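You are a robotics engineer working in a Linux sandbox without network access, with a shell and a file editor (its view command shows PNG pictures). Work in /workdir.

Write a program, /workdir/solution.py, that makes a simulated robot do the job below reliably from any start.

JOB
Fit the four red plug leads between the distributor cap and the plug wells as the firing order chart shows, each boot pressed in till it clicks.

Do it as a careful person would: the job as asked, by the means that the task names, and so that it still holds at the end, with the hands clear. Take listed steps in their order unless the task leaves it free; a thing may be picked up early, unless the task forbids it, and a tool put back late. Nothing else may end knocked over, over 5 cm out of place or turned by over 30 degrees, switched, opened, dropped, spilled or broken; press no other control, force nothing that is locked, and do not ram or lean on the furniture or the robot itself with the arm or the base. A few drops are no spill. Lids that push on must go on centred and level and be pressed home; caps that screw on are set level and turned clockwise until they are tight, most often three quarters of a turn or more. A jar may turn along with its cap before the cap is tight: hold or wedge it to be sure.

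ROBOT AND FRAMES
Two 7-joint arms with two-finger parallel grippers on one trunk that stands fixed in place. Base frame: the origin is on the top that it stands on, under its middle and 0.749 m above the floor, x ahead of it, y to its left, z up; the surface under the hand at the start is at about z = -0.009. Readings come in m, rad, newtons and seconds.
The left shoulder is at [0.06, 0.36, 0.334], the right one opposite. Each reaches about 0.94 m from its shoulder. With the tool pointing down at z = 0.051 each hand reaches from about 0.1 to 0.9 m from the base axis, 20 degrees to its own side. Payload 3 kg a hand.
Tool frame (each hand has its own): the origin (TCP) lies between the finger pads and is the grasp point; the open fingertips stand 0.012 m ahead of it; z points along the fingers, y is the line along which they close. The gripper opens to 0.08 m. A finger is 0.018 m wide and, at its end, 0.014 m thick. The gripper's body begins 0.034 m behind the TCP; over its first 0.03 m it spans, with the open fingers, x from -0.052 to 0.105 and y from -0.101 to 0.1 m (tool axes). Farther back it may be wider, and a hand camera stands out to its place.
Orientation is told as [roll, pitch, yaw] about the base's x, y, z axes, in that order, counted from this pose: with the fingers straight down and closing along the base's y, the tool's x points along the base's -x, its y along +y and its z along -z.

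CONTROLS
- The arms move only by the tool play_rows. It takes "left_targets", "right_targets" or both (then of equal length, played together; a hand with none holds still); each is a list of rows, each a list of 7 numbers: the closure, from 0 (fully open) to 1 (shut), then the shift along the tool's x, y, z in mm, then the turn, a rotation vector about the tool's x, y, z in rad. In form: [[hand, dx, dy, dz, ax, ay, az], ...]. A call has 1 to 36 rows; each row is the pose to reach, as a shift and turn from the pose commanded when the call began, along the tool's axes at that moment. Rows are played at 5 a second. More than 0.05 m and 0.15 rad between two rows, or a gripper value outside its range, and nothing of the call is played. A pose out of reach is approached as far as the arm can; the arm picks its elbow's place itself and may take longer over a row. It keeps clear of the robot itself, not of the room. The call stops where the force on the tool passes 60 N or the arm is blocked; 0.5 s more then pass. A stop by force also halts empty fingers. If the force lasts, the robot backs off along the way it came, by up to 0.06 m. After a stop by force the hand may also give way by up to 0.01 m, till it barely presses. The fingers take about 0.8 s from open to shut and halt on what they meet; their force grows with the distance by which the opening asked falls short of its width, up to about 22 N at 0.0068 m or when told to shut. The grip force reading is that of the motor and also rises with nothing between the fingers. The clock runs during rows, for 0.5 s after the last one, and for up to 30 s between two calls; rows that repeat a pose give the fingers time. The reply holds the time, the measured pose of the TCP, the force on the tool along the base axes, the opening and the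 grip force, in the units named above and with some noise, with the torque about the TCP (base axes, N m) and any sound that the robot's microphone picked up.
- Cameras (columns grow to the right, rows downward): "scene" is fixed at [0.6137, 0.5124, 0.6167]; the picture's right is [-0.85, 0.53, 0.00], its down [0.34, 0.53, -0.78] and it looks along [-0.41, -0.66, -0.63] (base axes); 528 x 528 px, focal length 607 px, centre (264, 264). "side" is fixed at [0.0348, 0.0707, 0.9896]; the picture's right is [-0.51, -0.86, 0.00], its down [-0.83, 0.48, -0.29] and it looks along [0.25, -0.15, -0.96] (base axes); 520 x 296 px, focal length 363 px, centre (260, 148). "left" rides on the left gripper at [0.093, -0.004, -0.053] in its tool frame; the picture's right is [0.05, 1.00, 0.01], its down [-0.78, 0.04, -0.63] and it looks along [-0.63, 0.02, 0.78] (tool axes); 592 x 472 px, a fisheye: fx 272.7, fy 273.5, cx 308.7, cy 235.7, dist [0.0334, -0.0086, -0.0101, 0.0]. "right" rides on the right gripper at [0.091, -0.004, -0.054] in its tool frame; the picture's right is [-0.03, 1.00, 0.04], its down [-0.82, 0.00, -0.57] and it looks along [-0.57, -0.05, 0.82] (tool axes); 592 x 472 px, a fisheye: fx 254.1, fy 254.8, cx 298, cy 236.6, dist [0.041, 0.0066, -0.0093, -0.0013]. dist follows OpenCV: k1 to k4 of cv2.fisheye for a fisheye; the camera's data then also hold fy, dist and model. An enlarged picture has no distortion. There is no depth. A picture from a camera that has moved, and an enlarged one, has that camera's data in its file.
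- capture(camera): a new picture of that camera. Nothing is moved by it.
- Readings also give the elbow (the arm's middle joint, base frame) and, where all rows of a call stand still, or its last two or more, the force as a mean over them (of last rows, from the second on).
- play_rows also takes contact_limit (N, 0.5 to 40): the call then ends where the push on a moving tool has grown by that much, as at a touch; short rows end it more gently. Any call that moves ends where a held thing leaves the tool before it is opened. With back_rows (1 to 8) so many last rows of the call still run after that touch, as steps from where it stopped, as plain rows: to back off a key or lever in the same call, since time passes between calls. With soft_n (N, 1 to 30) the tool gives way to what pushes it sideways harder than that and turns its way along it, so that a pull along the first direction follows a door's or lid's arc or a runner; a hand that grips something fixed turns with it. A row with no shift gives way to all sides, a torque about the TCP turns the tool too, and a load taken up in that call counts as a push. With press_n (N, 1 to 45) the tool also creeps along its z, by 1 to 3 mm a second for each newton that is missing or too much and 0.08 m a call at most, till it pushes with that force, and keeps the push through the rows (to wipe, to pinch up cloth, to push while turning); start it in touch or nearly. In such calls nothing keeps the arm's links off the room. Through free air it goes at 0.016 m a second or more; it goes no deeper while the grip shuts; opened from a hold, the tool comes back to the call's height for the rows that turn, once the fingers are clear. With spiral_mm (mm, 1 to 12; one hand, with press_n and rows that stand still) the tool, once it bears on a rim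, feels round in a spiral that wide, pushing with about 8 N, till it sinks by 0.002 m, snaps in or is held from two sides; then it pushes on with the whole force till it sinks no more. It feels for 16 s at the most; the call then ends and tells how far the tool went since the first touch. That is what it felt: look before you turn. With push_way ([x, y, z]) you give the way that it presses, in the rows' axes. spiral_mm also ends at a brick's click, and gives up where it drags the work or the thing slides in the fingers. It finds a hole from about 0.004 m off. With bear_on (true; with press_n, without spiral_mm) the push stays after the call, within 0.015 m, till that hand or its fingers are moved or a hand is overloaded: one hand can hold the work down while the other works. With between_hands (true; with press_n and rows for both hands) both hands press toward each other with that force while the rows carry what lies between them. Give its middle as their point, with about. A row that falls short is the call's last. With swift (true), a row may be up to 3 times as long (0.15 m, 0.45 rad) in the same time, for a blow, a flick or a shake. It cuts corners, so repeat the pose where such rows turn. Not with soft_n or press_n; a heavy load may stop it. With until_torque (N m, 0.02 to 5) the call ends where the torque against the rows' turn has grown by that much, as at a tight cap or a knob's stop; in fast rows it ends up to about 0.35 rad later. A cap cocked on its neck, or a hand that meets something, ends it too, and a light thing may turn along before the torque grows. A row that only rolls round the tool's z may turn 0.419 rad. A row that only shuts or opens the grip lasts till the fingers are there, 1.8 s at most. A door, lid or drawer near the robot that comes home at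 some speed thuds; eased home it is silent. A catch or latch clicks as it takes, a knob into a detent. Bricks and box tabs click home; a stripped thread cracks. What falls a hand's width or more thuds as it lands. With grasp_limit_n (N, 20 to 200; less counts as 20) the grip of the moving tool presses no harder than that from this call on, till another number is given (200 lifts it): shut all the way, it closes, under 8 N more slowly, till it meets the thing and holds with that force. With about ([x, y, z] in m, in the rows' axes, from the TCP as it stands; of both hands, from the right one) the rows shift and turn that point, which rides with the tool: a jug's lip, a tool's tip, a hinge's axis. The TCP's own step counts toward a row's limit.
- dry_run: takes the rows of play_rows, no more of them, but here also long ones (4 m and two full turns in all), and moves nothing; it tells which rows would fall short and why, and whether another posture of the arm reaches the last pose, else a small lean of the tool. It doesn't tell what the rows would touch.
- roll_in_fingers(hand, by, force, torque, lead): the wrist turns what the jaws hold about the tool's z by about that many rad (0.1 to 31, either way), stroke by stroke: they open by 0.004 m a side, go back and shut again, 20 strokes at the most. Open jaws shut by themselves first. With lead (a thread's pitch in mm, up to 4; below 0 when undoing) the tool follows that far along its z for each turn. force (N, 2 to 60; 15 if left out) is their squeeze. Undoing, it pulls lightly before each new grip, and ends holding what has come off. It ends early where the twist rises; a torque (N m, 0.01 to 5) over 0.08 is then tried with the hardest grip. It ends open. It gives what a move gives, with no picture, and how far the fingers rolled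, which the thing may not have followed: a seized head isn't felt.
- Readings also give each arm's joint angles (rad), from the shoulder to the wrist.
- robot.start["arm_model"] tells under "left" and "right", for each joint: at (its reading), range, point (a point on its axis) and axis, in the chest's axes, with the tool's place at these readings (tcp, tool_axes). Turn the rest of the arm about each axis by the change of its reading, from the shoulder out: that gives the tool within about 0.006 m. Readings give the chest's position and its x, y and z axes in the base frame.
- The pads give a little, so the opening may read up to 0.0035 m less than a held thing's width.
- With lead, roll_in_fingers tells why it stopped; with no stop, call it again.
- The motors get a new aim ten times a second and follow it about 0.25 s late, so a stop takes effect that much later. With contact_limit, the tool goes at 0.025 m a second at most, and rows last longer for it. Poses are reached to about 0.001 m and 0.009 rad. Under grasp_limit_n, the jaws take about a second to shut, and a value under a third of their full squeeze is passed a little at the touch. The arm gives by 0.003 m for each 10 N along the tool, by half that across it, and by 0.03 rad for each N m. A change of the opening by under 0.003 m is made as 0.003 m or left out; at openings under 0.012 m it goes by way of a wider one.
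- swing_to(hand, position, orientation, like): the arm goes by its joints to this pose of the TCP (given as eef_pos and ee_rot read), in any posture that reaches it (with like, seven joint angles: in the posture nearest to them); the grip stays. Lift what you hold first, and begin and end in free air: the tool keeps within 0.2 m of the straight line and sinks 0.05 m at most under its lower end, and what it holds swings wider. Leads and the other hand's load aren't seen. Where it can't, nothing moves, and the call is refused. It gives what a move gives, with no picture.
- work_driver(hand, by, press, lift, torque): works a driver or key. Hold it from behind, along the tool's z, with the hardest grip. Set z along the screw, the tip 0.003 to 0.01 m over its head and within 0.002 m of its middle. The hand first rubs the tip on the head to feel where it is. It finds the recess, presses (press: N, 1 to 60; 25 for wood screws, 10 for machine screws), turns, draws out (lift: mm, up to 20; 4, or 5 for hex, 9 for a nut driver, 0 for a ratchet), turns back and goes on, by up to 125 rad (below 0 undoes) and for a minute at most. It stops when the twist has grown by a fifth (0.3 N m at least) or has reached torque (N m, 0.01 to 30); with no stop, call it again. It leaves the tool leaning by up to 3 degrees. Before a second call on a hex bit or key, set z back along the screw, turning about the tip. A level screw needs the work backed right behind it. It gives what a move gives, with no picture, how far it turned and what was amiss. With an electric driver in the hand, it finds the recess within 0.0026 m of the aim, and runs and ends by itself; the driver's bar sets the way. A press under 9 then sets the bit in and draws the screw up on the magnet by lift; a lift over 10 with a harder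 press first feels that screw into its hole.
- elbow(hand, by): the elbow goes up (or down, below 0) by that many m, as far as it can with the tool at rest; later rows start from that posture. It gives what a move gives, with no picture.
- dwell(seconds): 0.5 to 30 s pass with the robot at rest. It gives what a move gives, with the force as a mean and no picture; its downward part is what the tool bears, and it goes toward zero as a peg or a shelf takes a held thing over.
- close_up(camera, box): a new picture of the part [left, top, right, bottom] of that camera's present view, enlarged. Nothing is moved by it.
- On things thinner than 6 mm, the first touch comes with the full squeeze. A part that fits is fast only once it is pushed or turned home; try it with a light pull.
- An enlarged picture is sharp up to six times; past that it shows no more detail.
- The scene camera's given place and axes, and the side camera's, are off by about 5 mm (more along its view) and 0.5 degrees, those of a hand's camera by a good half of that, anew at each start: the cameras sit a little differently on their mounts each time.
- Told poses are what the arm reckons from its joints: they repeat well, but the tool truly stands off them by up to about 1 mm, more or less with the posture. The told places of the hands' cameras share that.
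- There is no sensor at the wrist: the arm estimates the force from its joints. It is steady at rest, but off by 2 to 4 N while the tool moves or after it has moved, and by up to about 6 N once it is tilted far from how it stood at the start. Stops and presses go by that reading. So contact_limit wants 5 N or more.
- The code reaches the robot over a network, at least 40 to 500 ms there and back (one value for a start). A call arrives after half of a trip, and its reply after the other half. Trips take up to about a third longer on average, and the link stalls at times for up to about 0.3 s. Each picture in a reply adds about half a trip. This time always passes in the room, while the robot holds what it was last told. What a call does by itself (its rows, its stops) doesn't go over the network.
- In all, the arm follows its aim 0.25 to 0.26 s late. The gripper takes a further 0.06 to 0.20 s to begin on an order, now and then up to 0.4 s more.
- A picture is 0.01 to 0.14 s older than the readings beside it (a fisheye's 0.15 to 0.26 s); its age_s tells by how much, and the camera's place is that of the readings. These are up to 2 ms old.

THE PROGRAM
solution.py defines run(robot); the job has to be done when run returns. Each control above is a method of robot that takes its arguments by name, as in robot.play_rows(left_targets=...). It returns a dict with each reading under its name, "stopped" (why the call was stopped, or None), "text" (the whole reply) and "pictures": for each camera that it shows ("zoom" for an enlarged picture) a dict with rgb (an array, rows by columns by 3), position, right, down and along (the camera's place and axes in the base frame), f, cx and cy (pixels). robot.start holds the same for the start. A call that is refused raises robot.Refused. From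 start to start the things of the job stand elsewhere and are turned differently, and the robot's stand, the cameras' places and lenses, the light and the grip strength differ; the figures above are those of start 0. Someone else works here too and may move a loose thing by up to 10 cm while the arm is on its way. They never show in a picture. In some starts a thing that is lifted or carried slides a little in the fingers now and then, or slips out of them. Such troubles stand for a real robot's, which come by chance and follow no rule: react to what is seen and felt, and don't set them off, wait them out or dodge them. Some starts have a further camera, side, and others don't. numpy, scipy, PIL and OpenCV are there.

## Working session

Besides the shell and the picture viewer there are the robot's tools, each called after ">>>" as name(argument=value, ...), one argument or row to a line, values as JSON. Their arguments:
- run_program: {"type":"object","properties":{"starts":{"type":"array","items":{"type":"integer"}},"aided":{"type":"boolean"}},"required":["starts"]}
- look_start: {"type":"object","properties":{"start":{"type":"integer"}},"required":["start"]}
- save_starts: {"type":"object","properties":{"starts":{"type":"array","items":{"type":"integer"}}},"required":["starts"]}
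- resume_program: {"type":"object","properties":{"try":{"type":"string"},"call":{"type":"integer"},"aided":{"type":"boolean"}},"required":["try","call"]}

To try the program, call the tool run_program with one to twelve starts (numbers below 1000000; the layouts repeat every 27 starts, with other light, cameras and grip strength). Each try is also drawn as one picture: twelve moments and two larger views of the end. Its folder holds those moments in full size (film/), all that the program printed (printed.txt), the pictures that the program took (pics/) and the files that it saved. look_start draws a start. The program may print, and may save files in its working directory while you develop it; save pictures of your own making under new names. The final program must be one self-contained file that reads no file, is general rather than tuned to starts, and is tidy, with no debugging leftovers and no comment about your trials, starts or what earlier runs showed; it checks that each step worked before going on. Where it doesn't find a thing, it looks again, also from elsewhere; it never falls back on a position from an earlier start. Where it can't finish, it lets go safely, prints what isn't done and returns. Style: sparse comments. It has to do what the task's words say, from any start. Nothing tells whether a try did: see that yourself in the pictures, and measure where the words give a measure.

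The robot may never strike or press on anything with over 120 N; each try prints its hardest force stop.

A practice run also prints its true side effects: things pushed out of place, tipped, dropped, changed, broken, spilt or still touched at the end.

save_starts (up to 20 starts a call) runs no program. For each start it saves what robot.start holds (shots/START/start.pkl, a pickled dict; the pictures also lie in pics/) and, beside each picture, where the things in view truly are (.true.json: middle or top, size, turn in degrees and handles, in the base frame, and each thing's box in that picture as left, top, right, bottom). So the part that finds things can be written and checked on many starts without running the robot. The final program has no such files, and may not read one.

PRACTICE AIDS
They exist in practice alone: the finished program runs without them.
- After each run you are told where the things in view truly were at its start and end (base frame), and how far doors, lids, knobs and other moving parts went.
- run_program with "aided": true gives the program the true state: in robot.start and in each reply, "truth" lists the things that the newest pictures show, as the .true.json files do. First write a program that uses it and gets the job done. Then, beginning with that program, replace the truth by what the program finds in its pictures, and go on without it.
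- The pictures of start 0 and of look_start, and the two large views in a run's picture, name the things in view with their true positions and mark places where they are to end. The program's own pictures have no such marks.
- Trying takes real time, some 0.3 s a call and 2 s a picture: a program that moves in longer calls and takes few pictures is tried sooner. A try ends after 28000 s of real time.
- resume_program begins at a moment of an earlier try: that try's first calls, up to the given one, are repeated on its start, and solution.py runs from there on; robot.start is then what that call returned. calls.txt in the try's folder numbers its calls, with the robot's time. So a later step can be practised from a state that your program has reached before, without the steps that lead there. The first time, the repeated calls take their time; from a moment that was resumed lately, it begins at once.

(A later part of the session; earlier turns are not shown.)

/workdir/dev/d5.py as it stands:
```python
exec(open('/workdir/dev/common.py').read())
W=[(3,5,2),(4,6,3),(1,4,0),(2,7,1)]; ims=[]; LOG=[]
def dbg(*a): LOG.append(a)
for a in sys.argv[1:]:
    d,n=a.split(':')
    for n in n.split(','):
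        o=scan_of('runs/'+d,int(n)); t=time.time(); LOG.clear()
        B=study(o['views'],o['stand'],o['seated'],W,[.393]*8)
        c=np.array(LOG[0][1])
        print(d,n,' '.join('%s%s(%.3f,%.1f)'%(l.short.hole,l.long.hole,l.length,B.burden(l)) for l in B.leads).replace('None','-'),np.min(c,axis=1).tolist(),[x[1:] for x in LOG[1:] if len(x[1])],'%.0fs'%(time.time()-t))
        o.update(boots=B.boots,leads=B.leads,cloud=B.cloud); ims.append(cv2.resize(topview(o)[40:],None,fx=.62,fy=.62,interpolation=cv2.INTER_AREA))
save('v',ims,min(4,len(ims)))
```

```bash
cd /workdir && cat dev/parts/70_plan.py dev/parts/80_act.py | head -c 29500
```

```text
# ---------------------------------------------------------------- choosing grasps and ways

EASY = 7  # plans that cost more come close to things or to the joints' ends


@dataclass(eq=False)
class Grasp:
    """`held` is where the boot will sit, in tool axes."""
    pose: Pose
    opening: float
    thickness: float
    skew: float
    held: Boot
    cost: float

    @property
    def on_boot(self):
        return norm(self.held.middle) < 0.02

    @property
    def above(self):
        return self.pose.shifted(0.06 * unit(across(UP, self.pose.R[:, 1])))


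@dataclass(eq=False)
class Plan:
    """With no `hole`, the boot is only laid elsewhere."""
    hand: str
    boot: Boot
    grasp: Grasp
    path: np.ndarray
    goal: Pose
    hole: int
    cost: float


def grasp_at(boot, point, way, radius, slant, roll, skew, table, cost=0):
    """The tool leans by `slant` from the lead's axis, rolled about it; the closing fingers take out the skew."""
    down = turn(roll * way) @ unit(across(-UP + [1e-3, 0, 0], way))
    straighten = turn(skew * down)
    way = straighten @ way
    R = frame(np.cos(slant) * way + abs(np.sin(slant)) * down, np.sign(slant) * way)
    opening = 2 * ((radius + 0.0065) / np.cos(skew) + 0.007 * abs(np.tan(skew)))
    corners = grid([-0.008, 0.008], np.array([-1, 1]) * (opening / 2 + 0.013), [0.012]).reshape(-1, 3) @ R.T
    deepest = (corners @ down).max()
    lifted = (table + 0.0005 - point[2] - corners[:, 2].min()) / max(-down[2], 0.05)
    back = max(deepest - 0.012, lifted)
    if deepest - back < 0.55 * radius:
        return None
    pose = Pose(R, point - back * down)
    held = boot.moved(pose.inverse().then(Pose(straighten, point - straighten @ point)))
    cost += 0.5 * abs(roll) + 2 * (abs(skew) + skew ** 2) + 100 * max(0, 0.01 - deepest + back)
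    return Grasp(pose, opening, 2 * radius, abs(skew), held, cost)


def hand_costs(rig, hand, poses, openings, margin, cable=()):
    """What it costs to have the hand at these poses; infinite where it would hit something."""
    R, p = np.array([pose.R for pose in poses]).transpose(0, 2, 1), np.array([pose.p for pose in poses])[:, None]
    shell, fingers = rig.shell[hand], np.array([finger_spheres(opening) for opening in openings])
    body, tips = p + shell[:, :3] @ R, p + fingers[..., :3] @ R
    body_gap = (np.minimum(rig.room(body), body[..., 2] - rig.stand.table) - shell[:, 3]).min(axis=1)
    tip_gap = (rig.room(tips) - fingers[..., 3]).min(axis=1)
    cables = np.vstack([rig.soft, spheres(cable, CABLE_RADIUS)])
    brush = np.maximum(0, shell[:, 3] + 0.004 - sphere_gap(body, cables)).max(axis=1)
    brush += 3 * np.maximum(0, fingers[..., 3] + 0.004 - sphere_gap(tips, rig.soft)).max(axis=1)
    cost = 40 * brush + (brush / 0.012) ** 2 + ramp(body_gap, 0.012, 0) + 2 * ramp(tip_gap, 0.004, -0.002)
    return np.where((body_gap > margin) & (tip_gap > -0.001), cost, np.inf)


def regret(rig, hand, grasp):
    """Extra cost of a grasp for being like those that went wrong."""
    return 10 * rig.jams * max(0, grasp.skew - 0.2) + sum(
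        0.7 + (plan.hand == hand) * (0.7 + (norm(plan.grasp.pose.R - grasp.pose.R).max() < 0.3))
        for plan in rig.failed if norm(plan.grasp.pose.p - grasp.pose.p) < 0.02)


def clear_grasps(rig, hand, grasps, cable):
    """Those of the grasps that the hand has room for, the best first."""
    grasps = [replace(g, cost=g.cost + regret(rig, hand, g)) for g in grasps if g]
    for height, share in ((0, 1), (0, 0.3), (0.5, 1), (1, 1)):
        if grasps:
            poses = [g.pose.shifted(height * (g.above.p - g.pose.p)) for g in grasps]
            costs = hand_costs(rig, hand, poses, [share * g.opening for g in grasps], 0.003, cable)
            grasps = [replace(g, cost=g.cost + c / 2) for g, c in zip(grasps, costs) if c < np.inf]
    return sorted(grasps, key=lambda grasp: grasp.cost)


def seat_pose(held, hole, heading):
    """The tool pose that has the held boot home in a hole, the fingers pointing along `heading`."""
    R = frame(-UP, heading) @ frame(held.way, [0, 0, 1]).T
    return Pose(R, hole - held.kind.plug * UP - R @ held.tip)


def heading_of(pose):
    return unit(across(pose.R[:, 2], UP))


def waiting_pose(seat, kind):
    return seat.shifted((kind.plug + 0.045) * UP - 0.02 * heading_of(seat))


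def seat_options(rig, hand, held, hole):
    """(cost, pose) of the ways to put a held boot home, the best first."""
    angles = np.radians([-70, -57, -45, -36, -28, -22, -17, -12, -6, 0, 6, 12, 17, 22, 28, 36, 45, 57, 70])
    poses = [seat_pose(held, rig.stand.holes[hole], turn(a * UP) @ rig.stand.back) for a in angles]
    openings = [2 * held.kind.radius + 0.007] * len(poses)
    costs = 0.8 * np.abs(angles - (0.25 if hole < 4 else -0.25))
    for lift, back in ((0, 0), (0.012, 0.025), (held.kind.plug + 0.03, 0.01)):
        moved = [pose.shifted(lift * UP - back * heading_of(pose)) for pose in poses]
        costs += hand_costs(rig, hand, moved, openings, 0) / 2
    return [(costs[k], poses[k]) for k in np.argsort(costs) if costs[k] < np.inf]


def wraps_hand(R, p, held, mate):
    """Whether, along these poses, the cable from the held boot to its mate gets wound round the hand."""
    x, y, z = unit(np.einsum("nij,ni->nj", R, mate.root + 0.06 * UP - p)).T
    x *= -np.sign(held.way[0])
    roll, pitch = np.unwrap(np.arctan2([y, z], x))
    return np.abs(roll).max() > 3.1 or (mate.seated and np.max((-pitch - np.pi / 2) * np.hypot(x, z)) > 0.2)


def carry_path(rig, hand, start, end, grasp, mate):
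    """Postures that take a held lead from one posture to another on a gentle arc; None if there are none."""
    arm = rig.arms[hand]
    a, b, share = arm.pose(start), arm.pose(end), np.linspace(0, 1, 7)[:, None]
    spin, bow = turn_of(a.R.T @ b.R), 4 * share * (1 - share)
    load = np.vstack([finger_spheres(0.02)] + [grasp.held.balls()] * int(grasp.on_boot))
    seeds = start + share * (end - start)
    for stray, turns in itertools.product((0, 1), (a.R @ turn(share * spin), arm.forward(seeds)[0])):
        detour = (0.02 + 0.4 * abs(b.p[2] - a.p[2])) * UP + stray * rig.random.normal([0.01, 0, 0.05], 0.025)
        q = arm.solve(turns, a.p + share * (b.p - a.p) + bow * detour, seeds, 6)[0]
        fine = np.vstack([np.linspace(u, v, 5) for u, v in zip(q, q[1:])])
        R, p, _, _ = arm.forward(fine)
        turning = norm(turn_of(R[:-1].transpose(0, 2, 1) @ R[1:])).sum()
        if turning > norm(spin) + 1.3 or norm(np.diff(p, axis=0)).sum() > norm(b.p - a.p) + 0.2:
            continue
        if wraps_hand(R, p, grasp.held, mate):
            continue
        carried = p[:, None] + load[:, :3] @ R.transpose(0, 2, 1)
        gap = (np.minimum(rig.room(carried), carried[..., 2] - rig.stand.table - 0.01) - load[:, 3]).min(axis=1)
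        centres, radii = arm.body(fine, np.vstack([load, rig.shell[hand]]))
        brush = (radii - sphere_gap(centres, rig.soft)).max(axis=1)
        if (gap.min() > min(0.01, gap[0] - 0.002, gap[-1] - 0.002) and rig.arm_gap(hand, fine).min() > 0
                and brush.max() < max(0, brush[0], brush[-1]) + 0.008):
            return q
    return None


def working_postures(rig, hand, outer, inner):
    """(cost, posture) for the outer pose, from which the arm can go straight on to the inner one, with some play."""
    arm = rig.arms[hand]
    q = rig.postures(hand, outer)[:12]
    further, reached = arm.solve(inner.R, inner.p, q)
    centres, radii = arm.body(further, np.zeros((0, 4)))
    costs = np.maximum(arm.strain(q), arm.strain(further)) + norm(further - q)
    costs += 1.5 * ramp((rig.room(centres) - radii).min(axis=1), 0.04, 0)
    costs += 30 * np.maximum(0, radii - sphere_gap(centres, rig.soft)).max(axis=1)
    for lean in (-0.1, 0.1):
        leaning, able = arm.solve(inner.R @ turn([0, lean, 0]), inner.p, further, 10)
        costs += 1.5 * ~(able & (norm(leaning - further) < 0.5) & (rig.arm_gap(hand, leaning, -1) > -0.003))
    usable = reached & (rig.arm_gap(hand, further) > 0) & (norm(further - q) < 1)
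    return list(zip(costs[usable], q[usable]))


def best_plan(rig, hand, boot, mate, choices, hole=None):
    """The cheapest way to carry out one of the choices, each a grasp with its (cost, outer pose, goal) ends."""
    pairs, known = [], {}
    for grasp, ends in choices:
        if len({pair[1] for pair in pairs}) == (8 if hole is None else 15):
            break
        starts = ends and working_postures(rig, hand, grasp.above, grasp.pose)
        for cost, outer, goal in ends if starts else ():
            key = tuple(np.round(np.append(goal.R, goal.p), 2))
            if key not in known:
                known[key] = working_postures(rig, hand, outer, goal)
            found = [(grasp.cost + cost + a + b + 0.2 * norm(q - r), grasp, goal, q, r)
                     for (a, q), (b, r) in itertools.product(starts, known[key]) if np.abs(q - r).max() < 3.6]
            found = (pair for pair in sorted(found, key=lambda pair: pair[0])[:30]
                     if not wraps_hand(*rig.arms[hand].forward(np.linspace(*pair[3:], 12))[:2], grasp.held, mate))
            pairs += itertools.islice(found, 3)
    for cost, grasp, goal, q, r in sorted(pairs, key=lambda pair: pair[0])[:120]:
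        path = carry_path(rig, hand, q, r, grasp, mate)
        if path is not None:
            return Plan(hand, boot, grasp, path, goal, hole, cost)
    return None


def varied(items, pose_of, count, angle):
    """The first few items whose poses differ."""
    chosen = []
    for item in items:
        pose = pose_of(item)
        if len(chosen) < count and all(norm(turn_of(pose_of(c).R.T @ pose.R)) + 10 * norm(pose_of(c).p - pose.p) > angle
                                       for c in chosen):
            chosen.append(item)
    return chosen


def plan_fitting(rig, hand, boot, mate, hole, cable=()):
    kind = boot.kind
    point = boot.at(kind.plug + (0.0168 if kind.name == "short" else 0.0205))
    rolls = np.arange(-180, 180, 15) if abs(boot.way[2]) > 0.2 else (0, -8, 8)
    angles = np.radians(list(itertools.product((50, 57, 64), rolls, (0, -15, 15, -28, 28))))
    grasps = [grasp_at(boot, point, boot.way, kind.radius, *a, rig.stand.table, 3 * (a[0] - angles[0, 0])) for a in angles]
    grasps = clear_grasps(rig, hand, grasps, cable)
    choices = []
    for grasp in dict.fromkeys(grasps[:3] + varied(grasps, lambda g: g.pose, 10, 0.2) + varied(grasps, lambda g: g.pose, 5, 0.7)):
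        seats = seat_options(rig, hand, grasp.held, hole)
        choices.append((grasp, [(cost, waiting_pose(seat, kind), seat) for cost, seat in seats]))
    dbg("  plan", hand, kind.name, boot.tip, "grasps", len(grasps), "seats", [len(c[1]) for c in choices])
    plan = best_plan(rig, hand, boot, mate, choices, hole)
    return plan and replace(plan, cost=plan.cost + 1.5 * max(0, plan.cost - EASY))


def lying(kind, middle, way):
    return Boot(kind, middle + way * (kind.plug + kind.body) / 2, way)


def bench_spots(rig, lead, boot):
    """(cost, where the boot could lie, the boot to lay down for that): itself, or its mate, which draws it along."""
    stand, mate = rig.stand, lead.mate(boot)
    outward = stand.pose.R[:, 1] * (1 if boot is lead.short else -1)
    for place in grid(np.arange(-0.26, -0.07, 0.02), np.arange(-0.3, 0.42, 0.03), [boot.kind.radius]).reshape(-1, 3):
        middle = stand.pose.world(place)
        span = across(middle - mate.root, UP)
        stretch = norm(span) / lead.length
        if mate.seated:
            spot = laid = lying(boot.kind, middle, unit(span))
            cost = 12 * abs(stretch - 0.85) if stretch < 0.9 else np.inf
        elif span @ unit(boot.middle - mate.root) > 0.9 * lead.length:
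            spot = laid = lying(boot.kind, middle, unit(unit(span) + across(boot.way, UP)))
            cost = 10 * abs(stretch - np.clip(stretch, 1.07, 1.25))
        else:
            way = unit(1.12 * lead.length * outward + (place[0] + rig.random.uniform(0.13, 0.26)) * stand.back)
            spot, laid = lying(boot.kind, middle, way), lying(mate.kind, middle - 1.13 * lead.length * way, -way)
            cost = 2.5 + 20 * ramp(rig.room(laid.at([0, 0.03])).min(), 0.02, 0.005)
        if cost < 20 and norm(middle - boot.middle) > 0.03:
            yield cost + 4 * norm(middle - boot.middle) - spot.way @ outward, spot, laid


def resting_places(rig, lead, boot, hole):
    """A few (cost, boot as laid down) after which the boot can be taken and fitted."""
    costs, spots, laid = zip(*bench_spots(rig, lead, boot))
    grasps = [grasp_at(b, b.middle, b.way, b.kind.radius, 1.0, 0, 0, rig.stand.table) for b in spots]
    costs = costs + rig.random.uniform(0, 0.5, len(costs))
    for shift in np.array([[0, 0, 0], [0.015, 0, 0], [-0.015, 0, 0], [0, 0.02, 0], [0, -0.02, 0]]):
        poses = [grasp.pose.shifted(shift) for grasp in grasps]
        costs += np.minimum(hand_costs(rig, "left", poses, [0.04] * len(poses), 0.003), 3)
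    places, doubt, middles = [], np.zeros(len(costs)), np.array([spot.middle for spot in spots])
    while len(places) < 14 and sum(fitting < EASY - 1 for _, fitting, _ in places) < 3:
        k = np.argmin(costs + doubt)
        plans = [plan_fitting(rig, hand, spots[k], lead.mate(boot), hole) for hand in HANDS]
        fitting = min([25] + [plan.cost for plan in plans if plan])
        places.append((costs[k] - costs.min(), fitting, laid[k]))
        dbg("   place", rig.stand.pose.local(spots[k].middle), laid[k].kind.name, "%.1f %.1f" % places[-1][:2])
        doubt = np.maximum(doubt, fitting * np.exp(-(norm(middles - middles[k]) / (0.025 + 0.002 * fitting)) ** 2))
    return [(cost + fitting, place) for cost, fitting, place in places if fitting < 25]


def drawing_places(rig, lead, knot):
    """(cost, boot as laid down) for drawing a lead lengthwise past a point."""
    for boot in (lead.short, lead.long):
        places, span = [], across(boot.middle - knot, UP)
        for angle, reach in itertools.product(np.linspace(-0.9, 0.9, 13), np.arange(0.7, 1.5, 0.15)):
            way = turn(angle * UP) @ unit(span)
            track = [*knot[:2], rig.stand.table + boot.kind.radius] + np.linspace(0.3, reach, 30)[:, None] * lead.length * way
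            room = rig.room(track)
            if reach * lead.length > norm(span) + 0.1 and room[-1] > 0.03 and rig.stand.pose.local(track[-1])[1] < 0.52:
                cost = 2 * abs(angle) + 8 * (1.45 - reach) + 10 * ramp(room, 0.02, 0).mean()
                places.append((cost, lying(boot.kind, track[-1], way)))
        yield from sorted(places, key=lambda place: place[0])[:8]


def plan_shifting(rig, hand, lead, boot, places):
    """Take the boot any way round, or else the rest of its lead, and lay it at one of the places."""
    table, places = rig.stand.table, [(cost, place) for cost, place in places if place.kind.name == boot.kind.name]
    if not places:
        return None
    mate, line = lead.mate(boot), lead.line if boot is lead.short else lead.line[::-1]
    holds = [(cost, end.middle, end.way, end.kind.radius) for cost, end in ((0, boot), (6, mate))
             if end.score > 0.3 and not end.seated]
    holds += [(1.5 + 0.12 * k, line[k - 1:k + 2].mean(axis=0), unit(line[k - 2] - line[k + 2]), CABLE_RADIUS)
              for k in range(2, len(line) - (15 if mate.seated else 2), 3)]
    grasps = []
    for cost, point, way, radius in holds:
        rolls = (0, -20, 20, -40, 40) if point[2] > table + 0.018 else (0,)
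        for slant, roll, skew in np.radians(list(itertools.product((52, 70, 90, -70, 110, 128, -90, -110, -128),
                                                                  rolls, (0, -25, 25, -50, 50)))):
            grasps.append(grasp_at(boot, np.maximum(point, [-9, -9, table + radius]), way, radius, slant, roll, skew, table,
                                   cost + abs(np.cos(slant)) * (3 if cost else 0.5)))
    choices = []
    for grasp in varied(clear_grasps(rig, hand, grasps, line), lambda g: g.pose, 40, 0.7):
        ends = []
        for cost, place in places:
            full = frame(place.way, UP) @ frame(grasp.pose.R @ grasp.held.way, -grasp.pose.R[:, 2]).T
            for share in (1, 0.5):
                R = turn(share * turn_of(full)) @ grasp.pose.R
                goal = Pose(R, place.middle - R @ grasp.held.middle)
                lowest = table + 0.0085 - (finger_spheres(0.03)[:, :3] @ R.T)[:, 2].min()
                goal.p[2] = max(lowest, grasp.pose.p[2] - 0.04) if mate.seated else lowest
                extra = hand_costs(rig, hand, [goal], [0.03], 0.003)[0]
                if extra < np.inf:
                    ends.append((cost + extra + (1 - share) * 2 * norm(turn_of(full)), goal.shifted(0.05 * UP), goal))
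        choices.append((grasp, sorted(ends, key=lambda end: end[0])[:3]))
    dbg("  shift", hand, len(grasps), [len(c[1]) for c in choices])
    return best_plan(rig, hand, boot, mate, choices)


# ---------------------------------------------------------------- handling a boot

def look_in_hand(rig, hand, held, cameras, strict=True):
    """Where the boot really sits in the fingers."""
    if rig.width(hand) < 2 * held.kind.radius - 0.005:
        raise Trouble("the boot slipped out of the fingers")
    pose = rig.pose(hand)
    views = [rig.zoom(camera, pose.world(held.at(0.4 * held.kind.length)), 0.8 * held.kind.length) for camera in cameras]
    for view in views:
        features(view)
        view.pose = pose.inverse().then(view.pose)
    seen = measure_held(views, held)
    A = frame(held.way, [0, 1, 0])
    dbg("HELD", len(views), "%.2f" % seen.score, "tip", ((seen.tip - held.tip) @ A * 1000).round(1), "tilt", np.degrees(seen.way @ A)[:2].round(1))
    keep("held%03d" % len(rig.robot.calls), (views, held, seen, pose))
    if seen.score < 0.12 and strict:
        raise Trouble("the boot is not seen in the fingers")
    return seen if seen.score >= 0.12 else held


def drift(rig, hand, boot):
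    """How far a boot is off its expected place, as far as one camera can tell."""
    view = rig.zoom(hand, boot.middle, 0.06)
    seen = fit_boot([view], boot, 0.003, 0.025)
    sight = unit(boot.middle - view.pose.p)
    shift = across(seen.middle - boot.middle, sight)
    dbg("PRE", "%.2f" % seen.score, (shift * 1000).round(1), seen.way - boot.way)
    keep("pre%03d" % len(rig.robot.calls), (view, boot, seen))
    if seen.score < 0.3 or norm(shift) > 0.008:
        raise Trouble("the boot is no longer where it was")
    lying = boot.middle[2] < rig.stand.table + 2 * boot.kind.radius
    return shift - lying * sight * shift[2] / min(sight[2], -0.5)


def close_on(rig, plan):
    excess = rig.grip(plan.hand, 0) - plan.grasp.thickness
    dbg("WIDTH", excess, plan.grasp.thickness)
    if not -0.005 < excess < (0.8 * plan.grasp.thickness if plan.hole is None else 0.005):
        rig.jams += excess > 0 and plan.grasp.skew > 0.2
        raise Trouble("the fingers did not close on the lead")


def settle_grip(rig, plan):
    """Closing may squeeze a boot along its axis; take it anew till it sits as planned."""
    hand, held = plan.hand, plan.grasp.held
    for _ in range(2):
        slip = (look_in_hand(rig, hand, held, [hand], strict=False).middle - held.middle) @ held.way
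        if -0.002 < slip < 0.006:
            return
        dbg("REGRIP", round(slip * 1000, 1))
        pose = rig.pose(hand)
        rig.grip(hand, rig.width(hand) + 0.007)
        rig.slide(hand, pose.shifted(slip * pose.R @ held.way), step=0.003, contact_limit=8)
        close_on(rig, plan)


def pick_up(rig, plan):
    hand, grasp = plan.hand, plan.grasp
    rig.park(other_hand(hand))
    rig.grip(hand, grasp.opening)
    if not rig.travel(hand, plan.path[:1]):
        raise Trouble("no free way to the lead")
    goal = grasp.pose.shifted(drift(rig, hand, plan.boot) if grasp.on_boot else 0)
    if rig.slide(hand, goal.shifted(0.35 * (grasp.above.p - grasp.pose.p)), step=0.012):
        raise Trouble("the hand met something on its way down")
    rig.ease(hand, goal)
    if norm(rig.pose(hand).p - goal.p) > 0.005:
        raise Trouble("the hand did not get down to the lead")
    close_on(rig, plan)
    if plan.hole is not None:
        settle_grip(rig, plan)
    if rig.slide(hand, grasp.above, step=0.005, contact_limit=15):
        raise Trouble("the lead was lost while lifting it")


def carry(rig, plan):
    try:
        rig.follow(plan.hand, plan.path[1:])
    except Trouble:
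        if norm(rig.pose(plan.hand).p - plan.grasp.above.p) < 0.02:
            rig.ease(plan.hand, plan.grasp.pose)
        raise
    if rig.width(plan.hand) < 0.002:
        raise Trouble("the lead slipped out of the fingers")


def hover(rig, hand, held, mouth, height):
    """Hold the boot upright with its tip at that height over a hole; gives the pose that has it home."""
    for swerve in (0, 0.1, -0.1, 0.2, -0.2, 0.35, -0.35, 0.5, -0.5):
        pose = rig.pose(hand)
        seat = seat_pose(held, mouth, turn(swerve * UP) @ heading_of(pose))
        heights = [max(height, (pose.world(held.tip)[2] - mouth[2] + height) / 2), height]
        stages = [seat.shifted((held.kind.plug + h) * UP) for h in heights]
        has_room = hand_costs(rig, hand, [seat.shifted(0.003 * UP)], [rig.width(hand)], -0.003)[0] < np.inf
        if has_room and rig.can_slide(hand, *stages, seat.shifted(-0.01 * UP)):
            rig.insist(rig.slide(hand, *stages, step=0.005, contact_limit=20))
            return seat
    raise Trouble("the boot cannot be brought upright over its hole")


def bear_on(rig, hand, held, seat, rest, forces):
    """Push on a boot in its hole with one force after the other, or pull (below 0), yielding to side loads and tilt."""
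    upright = seat.R
    for force in forces:
        pose, (load, torque) = rig.pose(hand), rig.wrench(hand) - rest
        lever = pose.R @ held.at(0.3 * held.kind.plug)
        tilt = across(torque - np.cross(lever, load), UP)
        upright = turn(0.035 * max(0, norm(tilt) - 0.1) * unit(tilt)) @ upright
        tight = abs(force) > 45
        twists = tight * 0.06 * np.array([0, 1, 1, -1, -1, 1, 1, 0, 0])
        spins = across(turn_of(upright @ pose.R.T), UP) + twists[:, None] * UP
        shift = 0.00013 * across(load, UP) - tight * 0.00017 * (force - rig.wrench(hand)[0, 2]) * UP
        options = {} if tight else dict(press_n=abs(force), push_way=(pose.R.T @ -UP * np.sign(force)).tolist())
        rig.play(hand, [Pose(turn(spin) @ pose.R, pose.p + shift - np.cross(spin, lever)) for spin in spins], **options)
        A = frame(UP, heading_of(seat))
        dbg("PRESS", force, rig.sounds, ((rig.pose(hand).p - seat.p) @ A * 1000).round(1), np.degrees(turn_of(rig.pose(hand).R @ seat.R.T) @ A)[:2].round(1), ((rig.wrench(hand) - rest)[0] @ A).round())
        yield force, rig.pose(hand).p[2] - seat.p[2]


def press(rig, hand, held, seat):
    """Feel for the hole and push the boot in till it clicks, or else draw it out again; tells whether it clicked."""
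    rig.sounds, rest, plug = "", rig.wrench(hand), held.kind.plug
    rig.play(hand, [rig.pose(hand)] * 11, press_n=12, spiral_mm=4, push_way=(seat.R.T @ -UP).tolist())
    off = rig.pose(hand).p - seat.p
    dbg("PRESS0", rig.sounds, (off @ frame(UP, heading_of(seat)) * 1000).round(1))
    if "snap" not in rig.sounds and norm(off[:2]) < 0.0075 and off[2] < plug + 0.002:
        for force, height in bear_on(rig, hand, held, seat, rest, [14, 21, 27, 33, 39, 45, 45] + [50] * 10):
            if "snap" in rig.sounds or height < -0.006 or (force > 25 and height > plug - 0.003):
                break
        for _, height in bear_on(rig, hand, held, seat, rest, [4, -6, -12, -18, -25, -32, -39, -45] + [-48] * 10):
            if "snap" in rig.sounds or height > plug:
                break
    return "snap" in rig.sounds


def insert(rig, plan, cameras):
    hand, held, mouth = plan.hand, plan.grasp.held, rig.stand.holes[plan.hole]
    for _ in range(3):
        held = look_in_hand(rig, hand, held, cameras)
        if norm(rig.pose(hand).R @ held.way + UP) > 0.06:
            hover(rig, hand, held, mouth, 0.04)
            held = look_in_hand(rig, hand, held, cameras)
        seat = hover(rig, hand, held, mouth, 0.003)
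        if press(rig, hand, held, seat):
            return Boot(held.kind, mouth - held.kind.plug * UP, -UP, 1.0, plan.hole)
        keep("fail%03d" % len(rig.robot.calls), [rig.zoom(c, mouth, 0.045) for c in cameras])
        pose = rig.pose(hand)
        clear = pose.shifted((seat.p[2] - pose.p[2] + held.kind.plug + 0.04) * UP)
        rig.insist(rig.slide(hand, clear, step=0.005, contact_limit=20))
    raise Trouble("the boot did not click")


def arch(first, second, length, play):
    """Spheres that cover the cable from a boot to its mate, which is dragged along if it is loose."""
    t, span = np.linspace(0, 1, 30)[:, None], across(second.root - first.root, UP)
    end = second.root - (not second.seated) * max(0, norm(span) - 0.65 * length) * unit(span)
    for lever in np.arange(0.02, 0.4, 0.01):
        line = ((1 - t) ** 2 * (1 + 2 * t) * first.root + t ** 2 * (3 - 2 * t) * end
                - 3 * lever * t * (1 - t) * ((1 - t) * first.way + t * second.seated * second.way))
        if norm(np.diff(line, axis=0)).sum() > length:
            break
    return np.hstack([line, CABLE_RADIUS + play * (4 * t * (1 - t) if second.seated else t)])


def fit(rig, lead, plan, seated):
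    """Press the held boot home under the other hand's camera, or else take it back to the bench."""
    hand, other, boot = plan.hand, other_hand(plan.hand), plan.grasp.held.moved(rig.pose(plan.hand))
    cable = arch(boot, lead.mate(boot), lead.length, 0.07)
    try:
        watched = rig.watch(other, boot.at(0.005), heading_of(plan.goal), cable)
        seated.append(insert(rig, plan, HANDS if watched else [hand]))
    except Trouble as trouble:
        dbg("TROUBLE0", trouble)
        if rig.width(hand) > 0.002:
            rig.insist(rig.slide(hand, rig.arms[hand].pose(plan.path[-1]), step=0.005, contact_limit=20))
            with rig.minding(cable):
                rig.park(other)
            rig.follow(hand, plan.path[-2::-1])
            rig.ease(hand, plan.grasp.pose)
        raise
    rig.hard = np.vstack([rig.hard, seated[-1].balls()])
    with rig.minding(cable):
        rig.park(other)


def withdraw(rig, hand, opening, away):
    """Let go and move the hand out into free air."""
    rig.grip(hand, max(opening, rig.width(hand) + 0.009))
    backward = -rig.pose(hand).R[:, 2]
    rig.back_off(hand, 0.035, backward)
    if hand_costs(rig, hand, [rig.pose(hand)], [0.06], 0)[0] < 0.5:
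        rig.grip(hand, 0.06)
    rig.back_off(hand, 0.06, backward + 0.5 * UP + away)
    rig.rise(hand)


# ---------------------------------------------------------------- the job

def next_steps(bench, wiring, seated):
    """The (lead, boot, hole) that could be done next."""
    filled = {boot.hole for boot in seated}
    for _, tower, well in wiring:
        if tower not in filled:
            return [(lead, lead.short, tower) for lead in bench.leads
                    if not lead.short.seated and lead.long.hole == (well if well in filled else None)]
        if well not in filled:
            return [(lead, lead.long, well) for lead in bench.leads if lead.short.hole == tower and not lead.long.seated]
    return []


def shifting_plans(rig, lead, places):
    plans = (plan_shifting(rig, hand, lead, end, places) for hand in HANDS for end in (lead.short, lead.long))
    return [plan for plan in plans if plan]


def untangling(rig, bench):
    """(cost, lead, plan) for drawing away a loose lead that pins a half fitted one."""
    found = []
    for lead in (lead for lead in bench.leads if lead.short.seated != lead.long.seated):
        for other, first in bench.covering(lead):
            rig.hard, rig.soft = bench.obstacles(other)
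            places = [] if other.short.seated else list(drawing_places(rig, other, lead.course[first]))
            found += [(plan.cost, other, plan) for plan in shifting_plans(rig, other, places)]
    return found


def advancing(rig, bench, steps, shifts):
    """(cost, lead, plan) for fitting a boot, or else for laying it where it can be taken better.

    Leads on top come first, and of them those beside the stand, which the fitted ones would shut in.
    """
    def burden(step):
        return round(bench.burden(step[0]), 1)

    found = []
    for _, group in itertools.groupby(sorted(steps, key=burden), key=burden):
        group = list(group)
        for lead, boot, hole in group:
            rig.hard, rig.soft = bench.obstacles(lead)
            urgency = 4 * (rig.stand.pose.local(boot.middle)[0] > -0.12) * (len(group) > 1)
            plans = (plan_fitting(rig, hand, boot, lead.mate(boot), hole, lead.line) for hand in HANDS if boot.score > 0.3)
            found += [(plan.cost - urgency, lead, plan) for plan in plans if plan]
        for lead, boot, hole in group if all(cost > EASY + 3 * shifts for cost, _, _ in found) else ():
            rig.hard, rig.soft = bench.obstacles(lead)
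            plans = shifting_plans(rig, lead, resting_places(rig, lead, boot, hole))
            found += [(plan.cost + 1 + 3 * shifts, lead, plan) for plan in plans]
        if any(cost < 2 * EASY + 1 for cost, _, _ in found):
            break
    return found


def choose(rig, bench, steps, shifts):
    """The lead to take next and the plan for it; `shifts` counts the moves since a boot was last fitted."""
    fou
```

```bash
cd /workdir && cat dev/parts/70_plan.py dev/parts/80_act.py | tail -c +29400
```

```text
 to take next and the plan for it; `shifts` counts the moves since a boot was last fitted."""
    found = (shifts < 3 and untangling(rig, bench)) or advancing(rig, bench, steps, shifts)
    rig.hard, rig.soft = bench.obstacles()
    if not found:
        raise Trouble("no way to take the next boot" if steps else "the next lead was not made out")
    return min(found, key=lambda item: item[0])[1:]


def carry_out(rig, bench, lead, plan, seated):
    hand, mate, count = plan.hand, lead.mate(plan.boot), len(seated)
    try:
        pick_up(rig, plan)
        rig.hard, rig.soft = bench.obstacles(lead)
        carry(rig, plan)
        if plan.hole is None:
            rig.ease(hand, plan.goal)
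        else:
            fit(rig, lead, plan, seated)
    finally:
        if rig.closure[hand] == 1 or norm(rig.pose(hand).p - plan.grasp.pose.p) < 0.05:
            boot, home = plan.grasp.held.moved(rig.pose(hand)), len(seated) > count
            if mate.seated and home:
                rig.soft = np.vstack([rig.soft, arch(boot, mate, lead.length, 0.01)])
            rig.soft[:, 3] += 0.03 * ramp(rig.soft[:, 2] - rig.stand.table, 0.12, 0.22)
            withdraw(rig, hand, 0 if home else plan.grasp.opening + 0.004, 0.5 * unit(across(boot.root - mate.root, UP)))


def work(rig, wiring, seated):
    setbacks, shifts, lengths = 0, 0, []
    for turn_number in range(36):
        plan = None
        try:
            views = scan(rig, 0.012 * min(1 + setbacks, 4))
            dbg("CHECK", [round(float(seat_score(views, boot)), 2) for boot in seated])
            seated[:] = [boot for boot in seated if seat_score(views, boot) > 0.35]
            bench = study(views, rig.stand, seated, wiring, lengths)
            rig.hard, rig.soft = bench.obstacles()
            keep("scan%02d" % turn_number, dict(views=views, stand=rig.stand, seated=seated, boots=bench.boots, cloud=bench.cloud, leads=bench.leads, call=len(rig.robot.calls)))
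            dbg("SCAN", turn_number, len(views), " ".join("%s%.2f" % (b.kind.name[0], b.score) for b in bench.boots if not b.seated), [(l.short.hole, l.long.hole, round(float(l.length), 3), int(np.ceil(bench.burden(l)))) for l in bench.leads])
            del views
            if len(seated) == 8 or setbacks == 6:
                return
            lead, plan = choose(rig, bench, next_steps(bench, wiring, seated), shifts)
            dbg("PLAN", turn_number, "h%s" % plan.hole, plan.boot.kind.name, rig.stand.pose.local(plan.boot.middle).round(3), plan.boot.way.round(2), describe(plan, rig.stand), "#%d" % len(rig.robot.calls))
            carry_out(rig, bench, lead, plan, seated)
            setbacks, shifts = 0, (shifts + 1) * (plan.hole is None)
        except Trouble as trouble:
            dbg("TROUBLE", trouble)
            print("Looking again: %s." % trouble)
            setbacks += 1
            rig.failed += [plan] if plan else []


def run(robot):
    rig, wiring, seated = Rig(robot), [], []
    try:
        locate_stand(rig)
        wiring = read_wiring(rig, measure_stand(rig))
        work(rig, wiring, seated)
        for hand in HANDS:
            rig.park(hand)
    except Trouble as trouble:
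        print("Stopped: %s." % trouble)
    filled = {boot.hole for boot in seated}
    missing = ["%s %d" % (name, number) for number, *holes in sorted(wiring)
               for name, hole in zip(("tower", "well"), holes) if hole not in filled]
    print("All four leads are fitted." if len(filled) == 8 else "Not done: no boot in %s." % (", ".join(missing) or "any hole"))
```

```bash
cd /workdir && python3 dev/sum.py 026_start81 | head -60; python3 dev/d5.py 026_start81:8,9,10,11
```

```text
== 026_start81
0) llllssss --* --* -- -- | h5 s (-18,20,0) l c2.2 g0.3 sl50 ro0 sk0 az-12 #55 P39!
1) llllsss 5- --* --* -- | h2 l (-12,-13,3) l c6.8 g0.9 sl50 ro0 sk-15 az-22 #108 P45!
2) lllsss 52 --* --* -- | h6 s (-23,30,0) r c3.0 g0.7 sl57 ro0 sk0 az28 #177 H1(.28,0mm,-5°) P33!
3) lllss 52 6- --* --* | h- l (-14,-18,3) l c8.3 g4.3 sl78 ro0 sk1 az-148 #235
4) lllss 52 6- --* --* | h3 l (-20,-14,1) l c5.3 g2.5 sl50 ro9 sk-15 az-12 #275 H1(.14,-1mm,0°) H2(.59,-1mm,-5°) P45!
5) llss 52 63 --* --* | h4 s (-7,30,0) l c2.4 g0.3 sl50 ro0 sk0 az-17 #345 P33!
6) lls 52 63 4-* --* | h- s (-12,14,0) l c3.7 g0.4 sl110 ro0 sk0 az-95 #396
7) lls 52 63 4- -- | h0 l (-14,-17,2) l c5.7 g1.5 sl50 ro33 sk-15 az-12 #443 P39!
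8) ls 52 63 40 -- | h7 s (-6,48,1) l c2.7 g0.0 sl50 ro0 sk0 az-6 #517 P39!
9) l 52* 63 40* 7- | h- l (-7,-2,1) l c9.4 g4.4 sl92 ro18 sk64 az36 #575
10) ls 52 63 40 -- T:the next lead was not made out
11) ls 52 63 40 -- T:the next lead was not made out
12) ls 52 63 40 -- T:the next lead was not made out
13) ls 52 63* 40 -- T:the next lead was not made out
14) ls 52 63 40* -- T:the next lead was not made out
15) ls 52 63 40 -- T:the next lead was not made out
16) ls 52 63 40 --
cpu 342 rssMB 552
026_start81 8 52(0.395,0.0) 63(0.392,0.0) 40(0.393,0.0) --(0.390,0.0) [0.08, 0.1, 0.13, 0.08] [] 10s
026_start81 9 52(0.394,1.5) 63(0.391,0.0) 40(0.392,1.3) 7-(0.392,0.0) [0.13, 0.14, 0.11, 0.16] [] 9s
026_start81 10 52(0.394,0.0) 63(0.391,1.5) 40(0.393,0.0) --(0.392,0.0) [0.1, 0.11, 0.1, 0.55] [([[0.55]],), ('short', np.float64(0.12469001843575525), np.float32(0.057665065))] 10s
026_start81 11 52(0.394,0.0) 63(0.392,0.0) 40(0.392,0.0) --(0.393,0.0) [0.09, 0.13, 0.08, 0.55] [([[0.55]],), ('short', np.float64(0.12357396642930167), np.float32(0.14368495))] 10s
```

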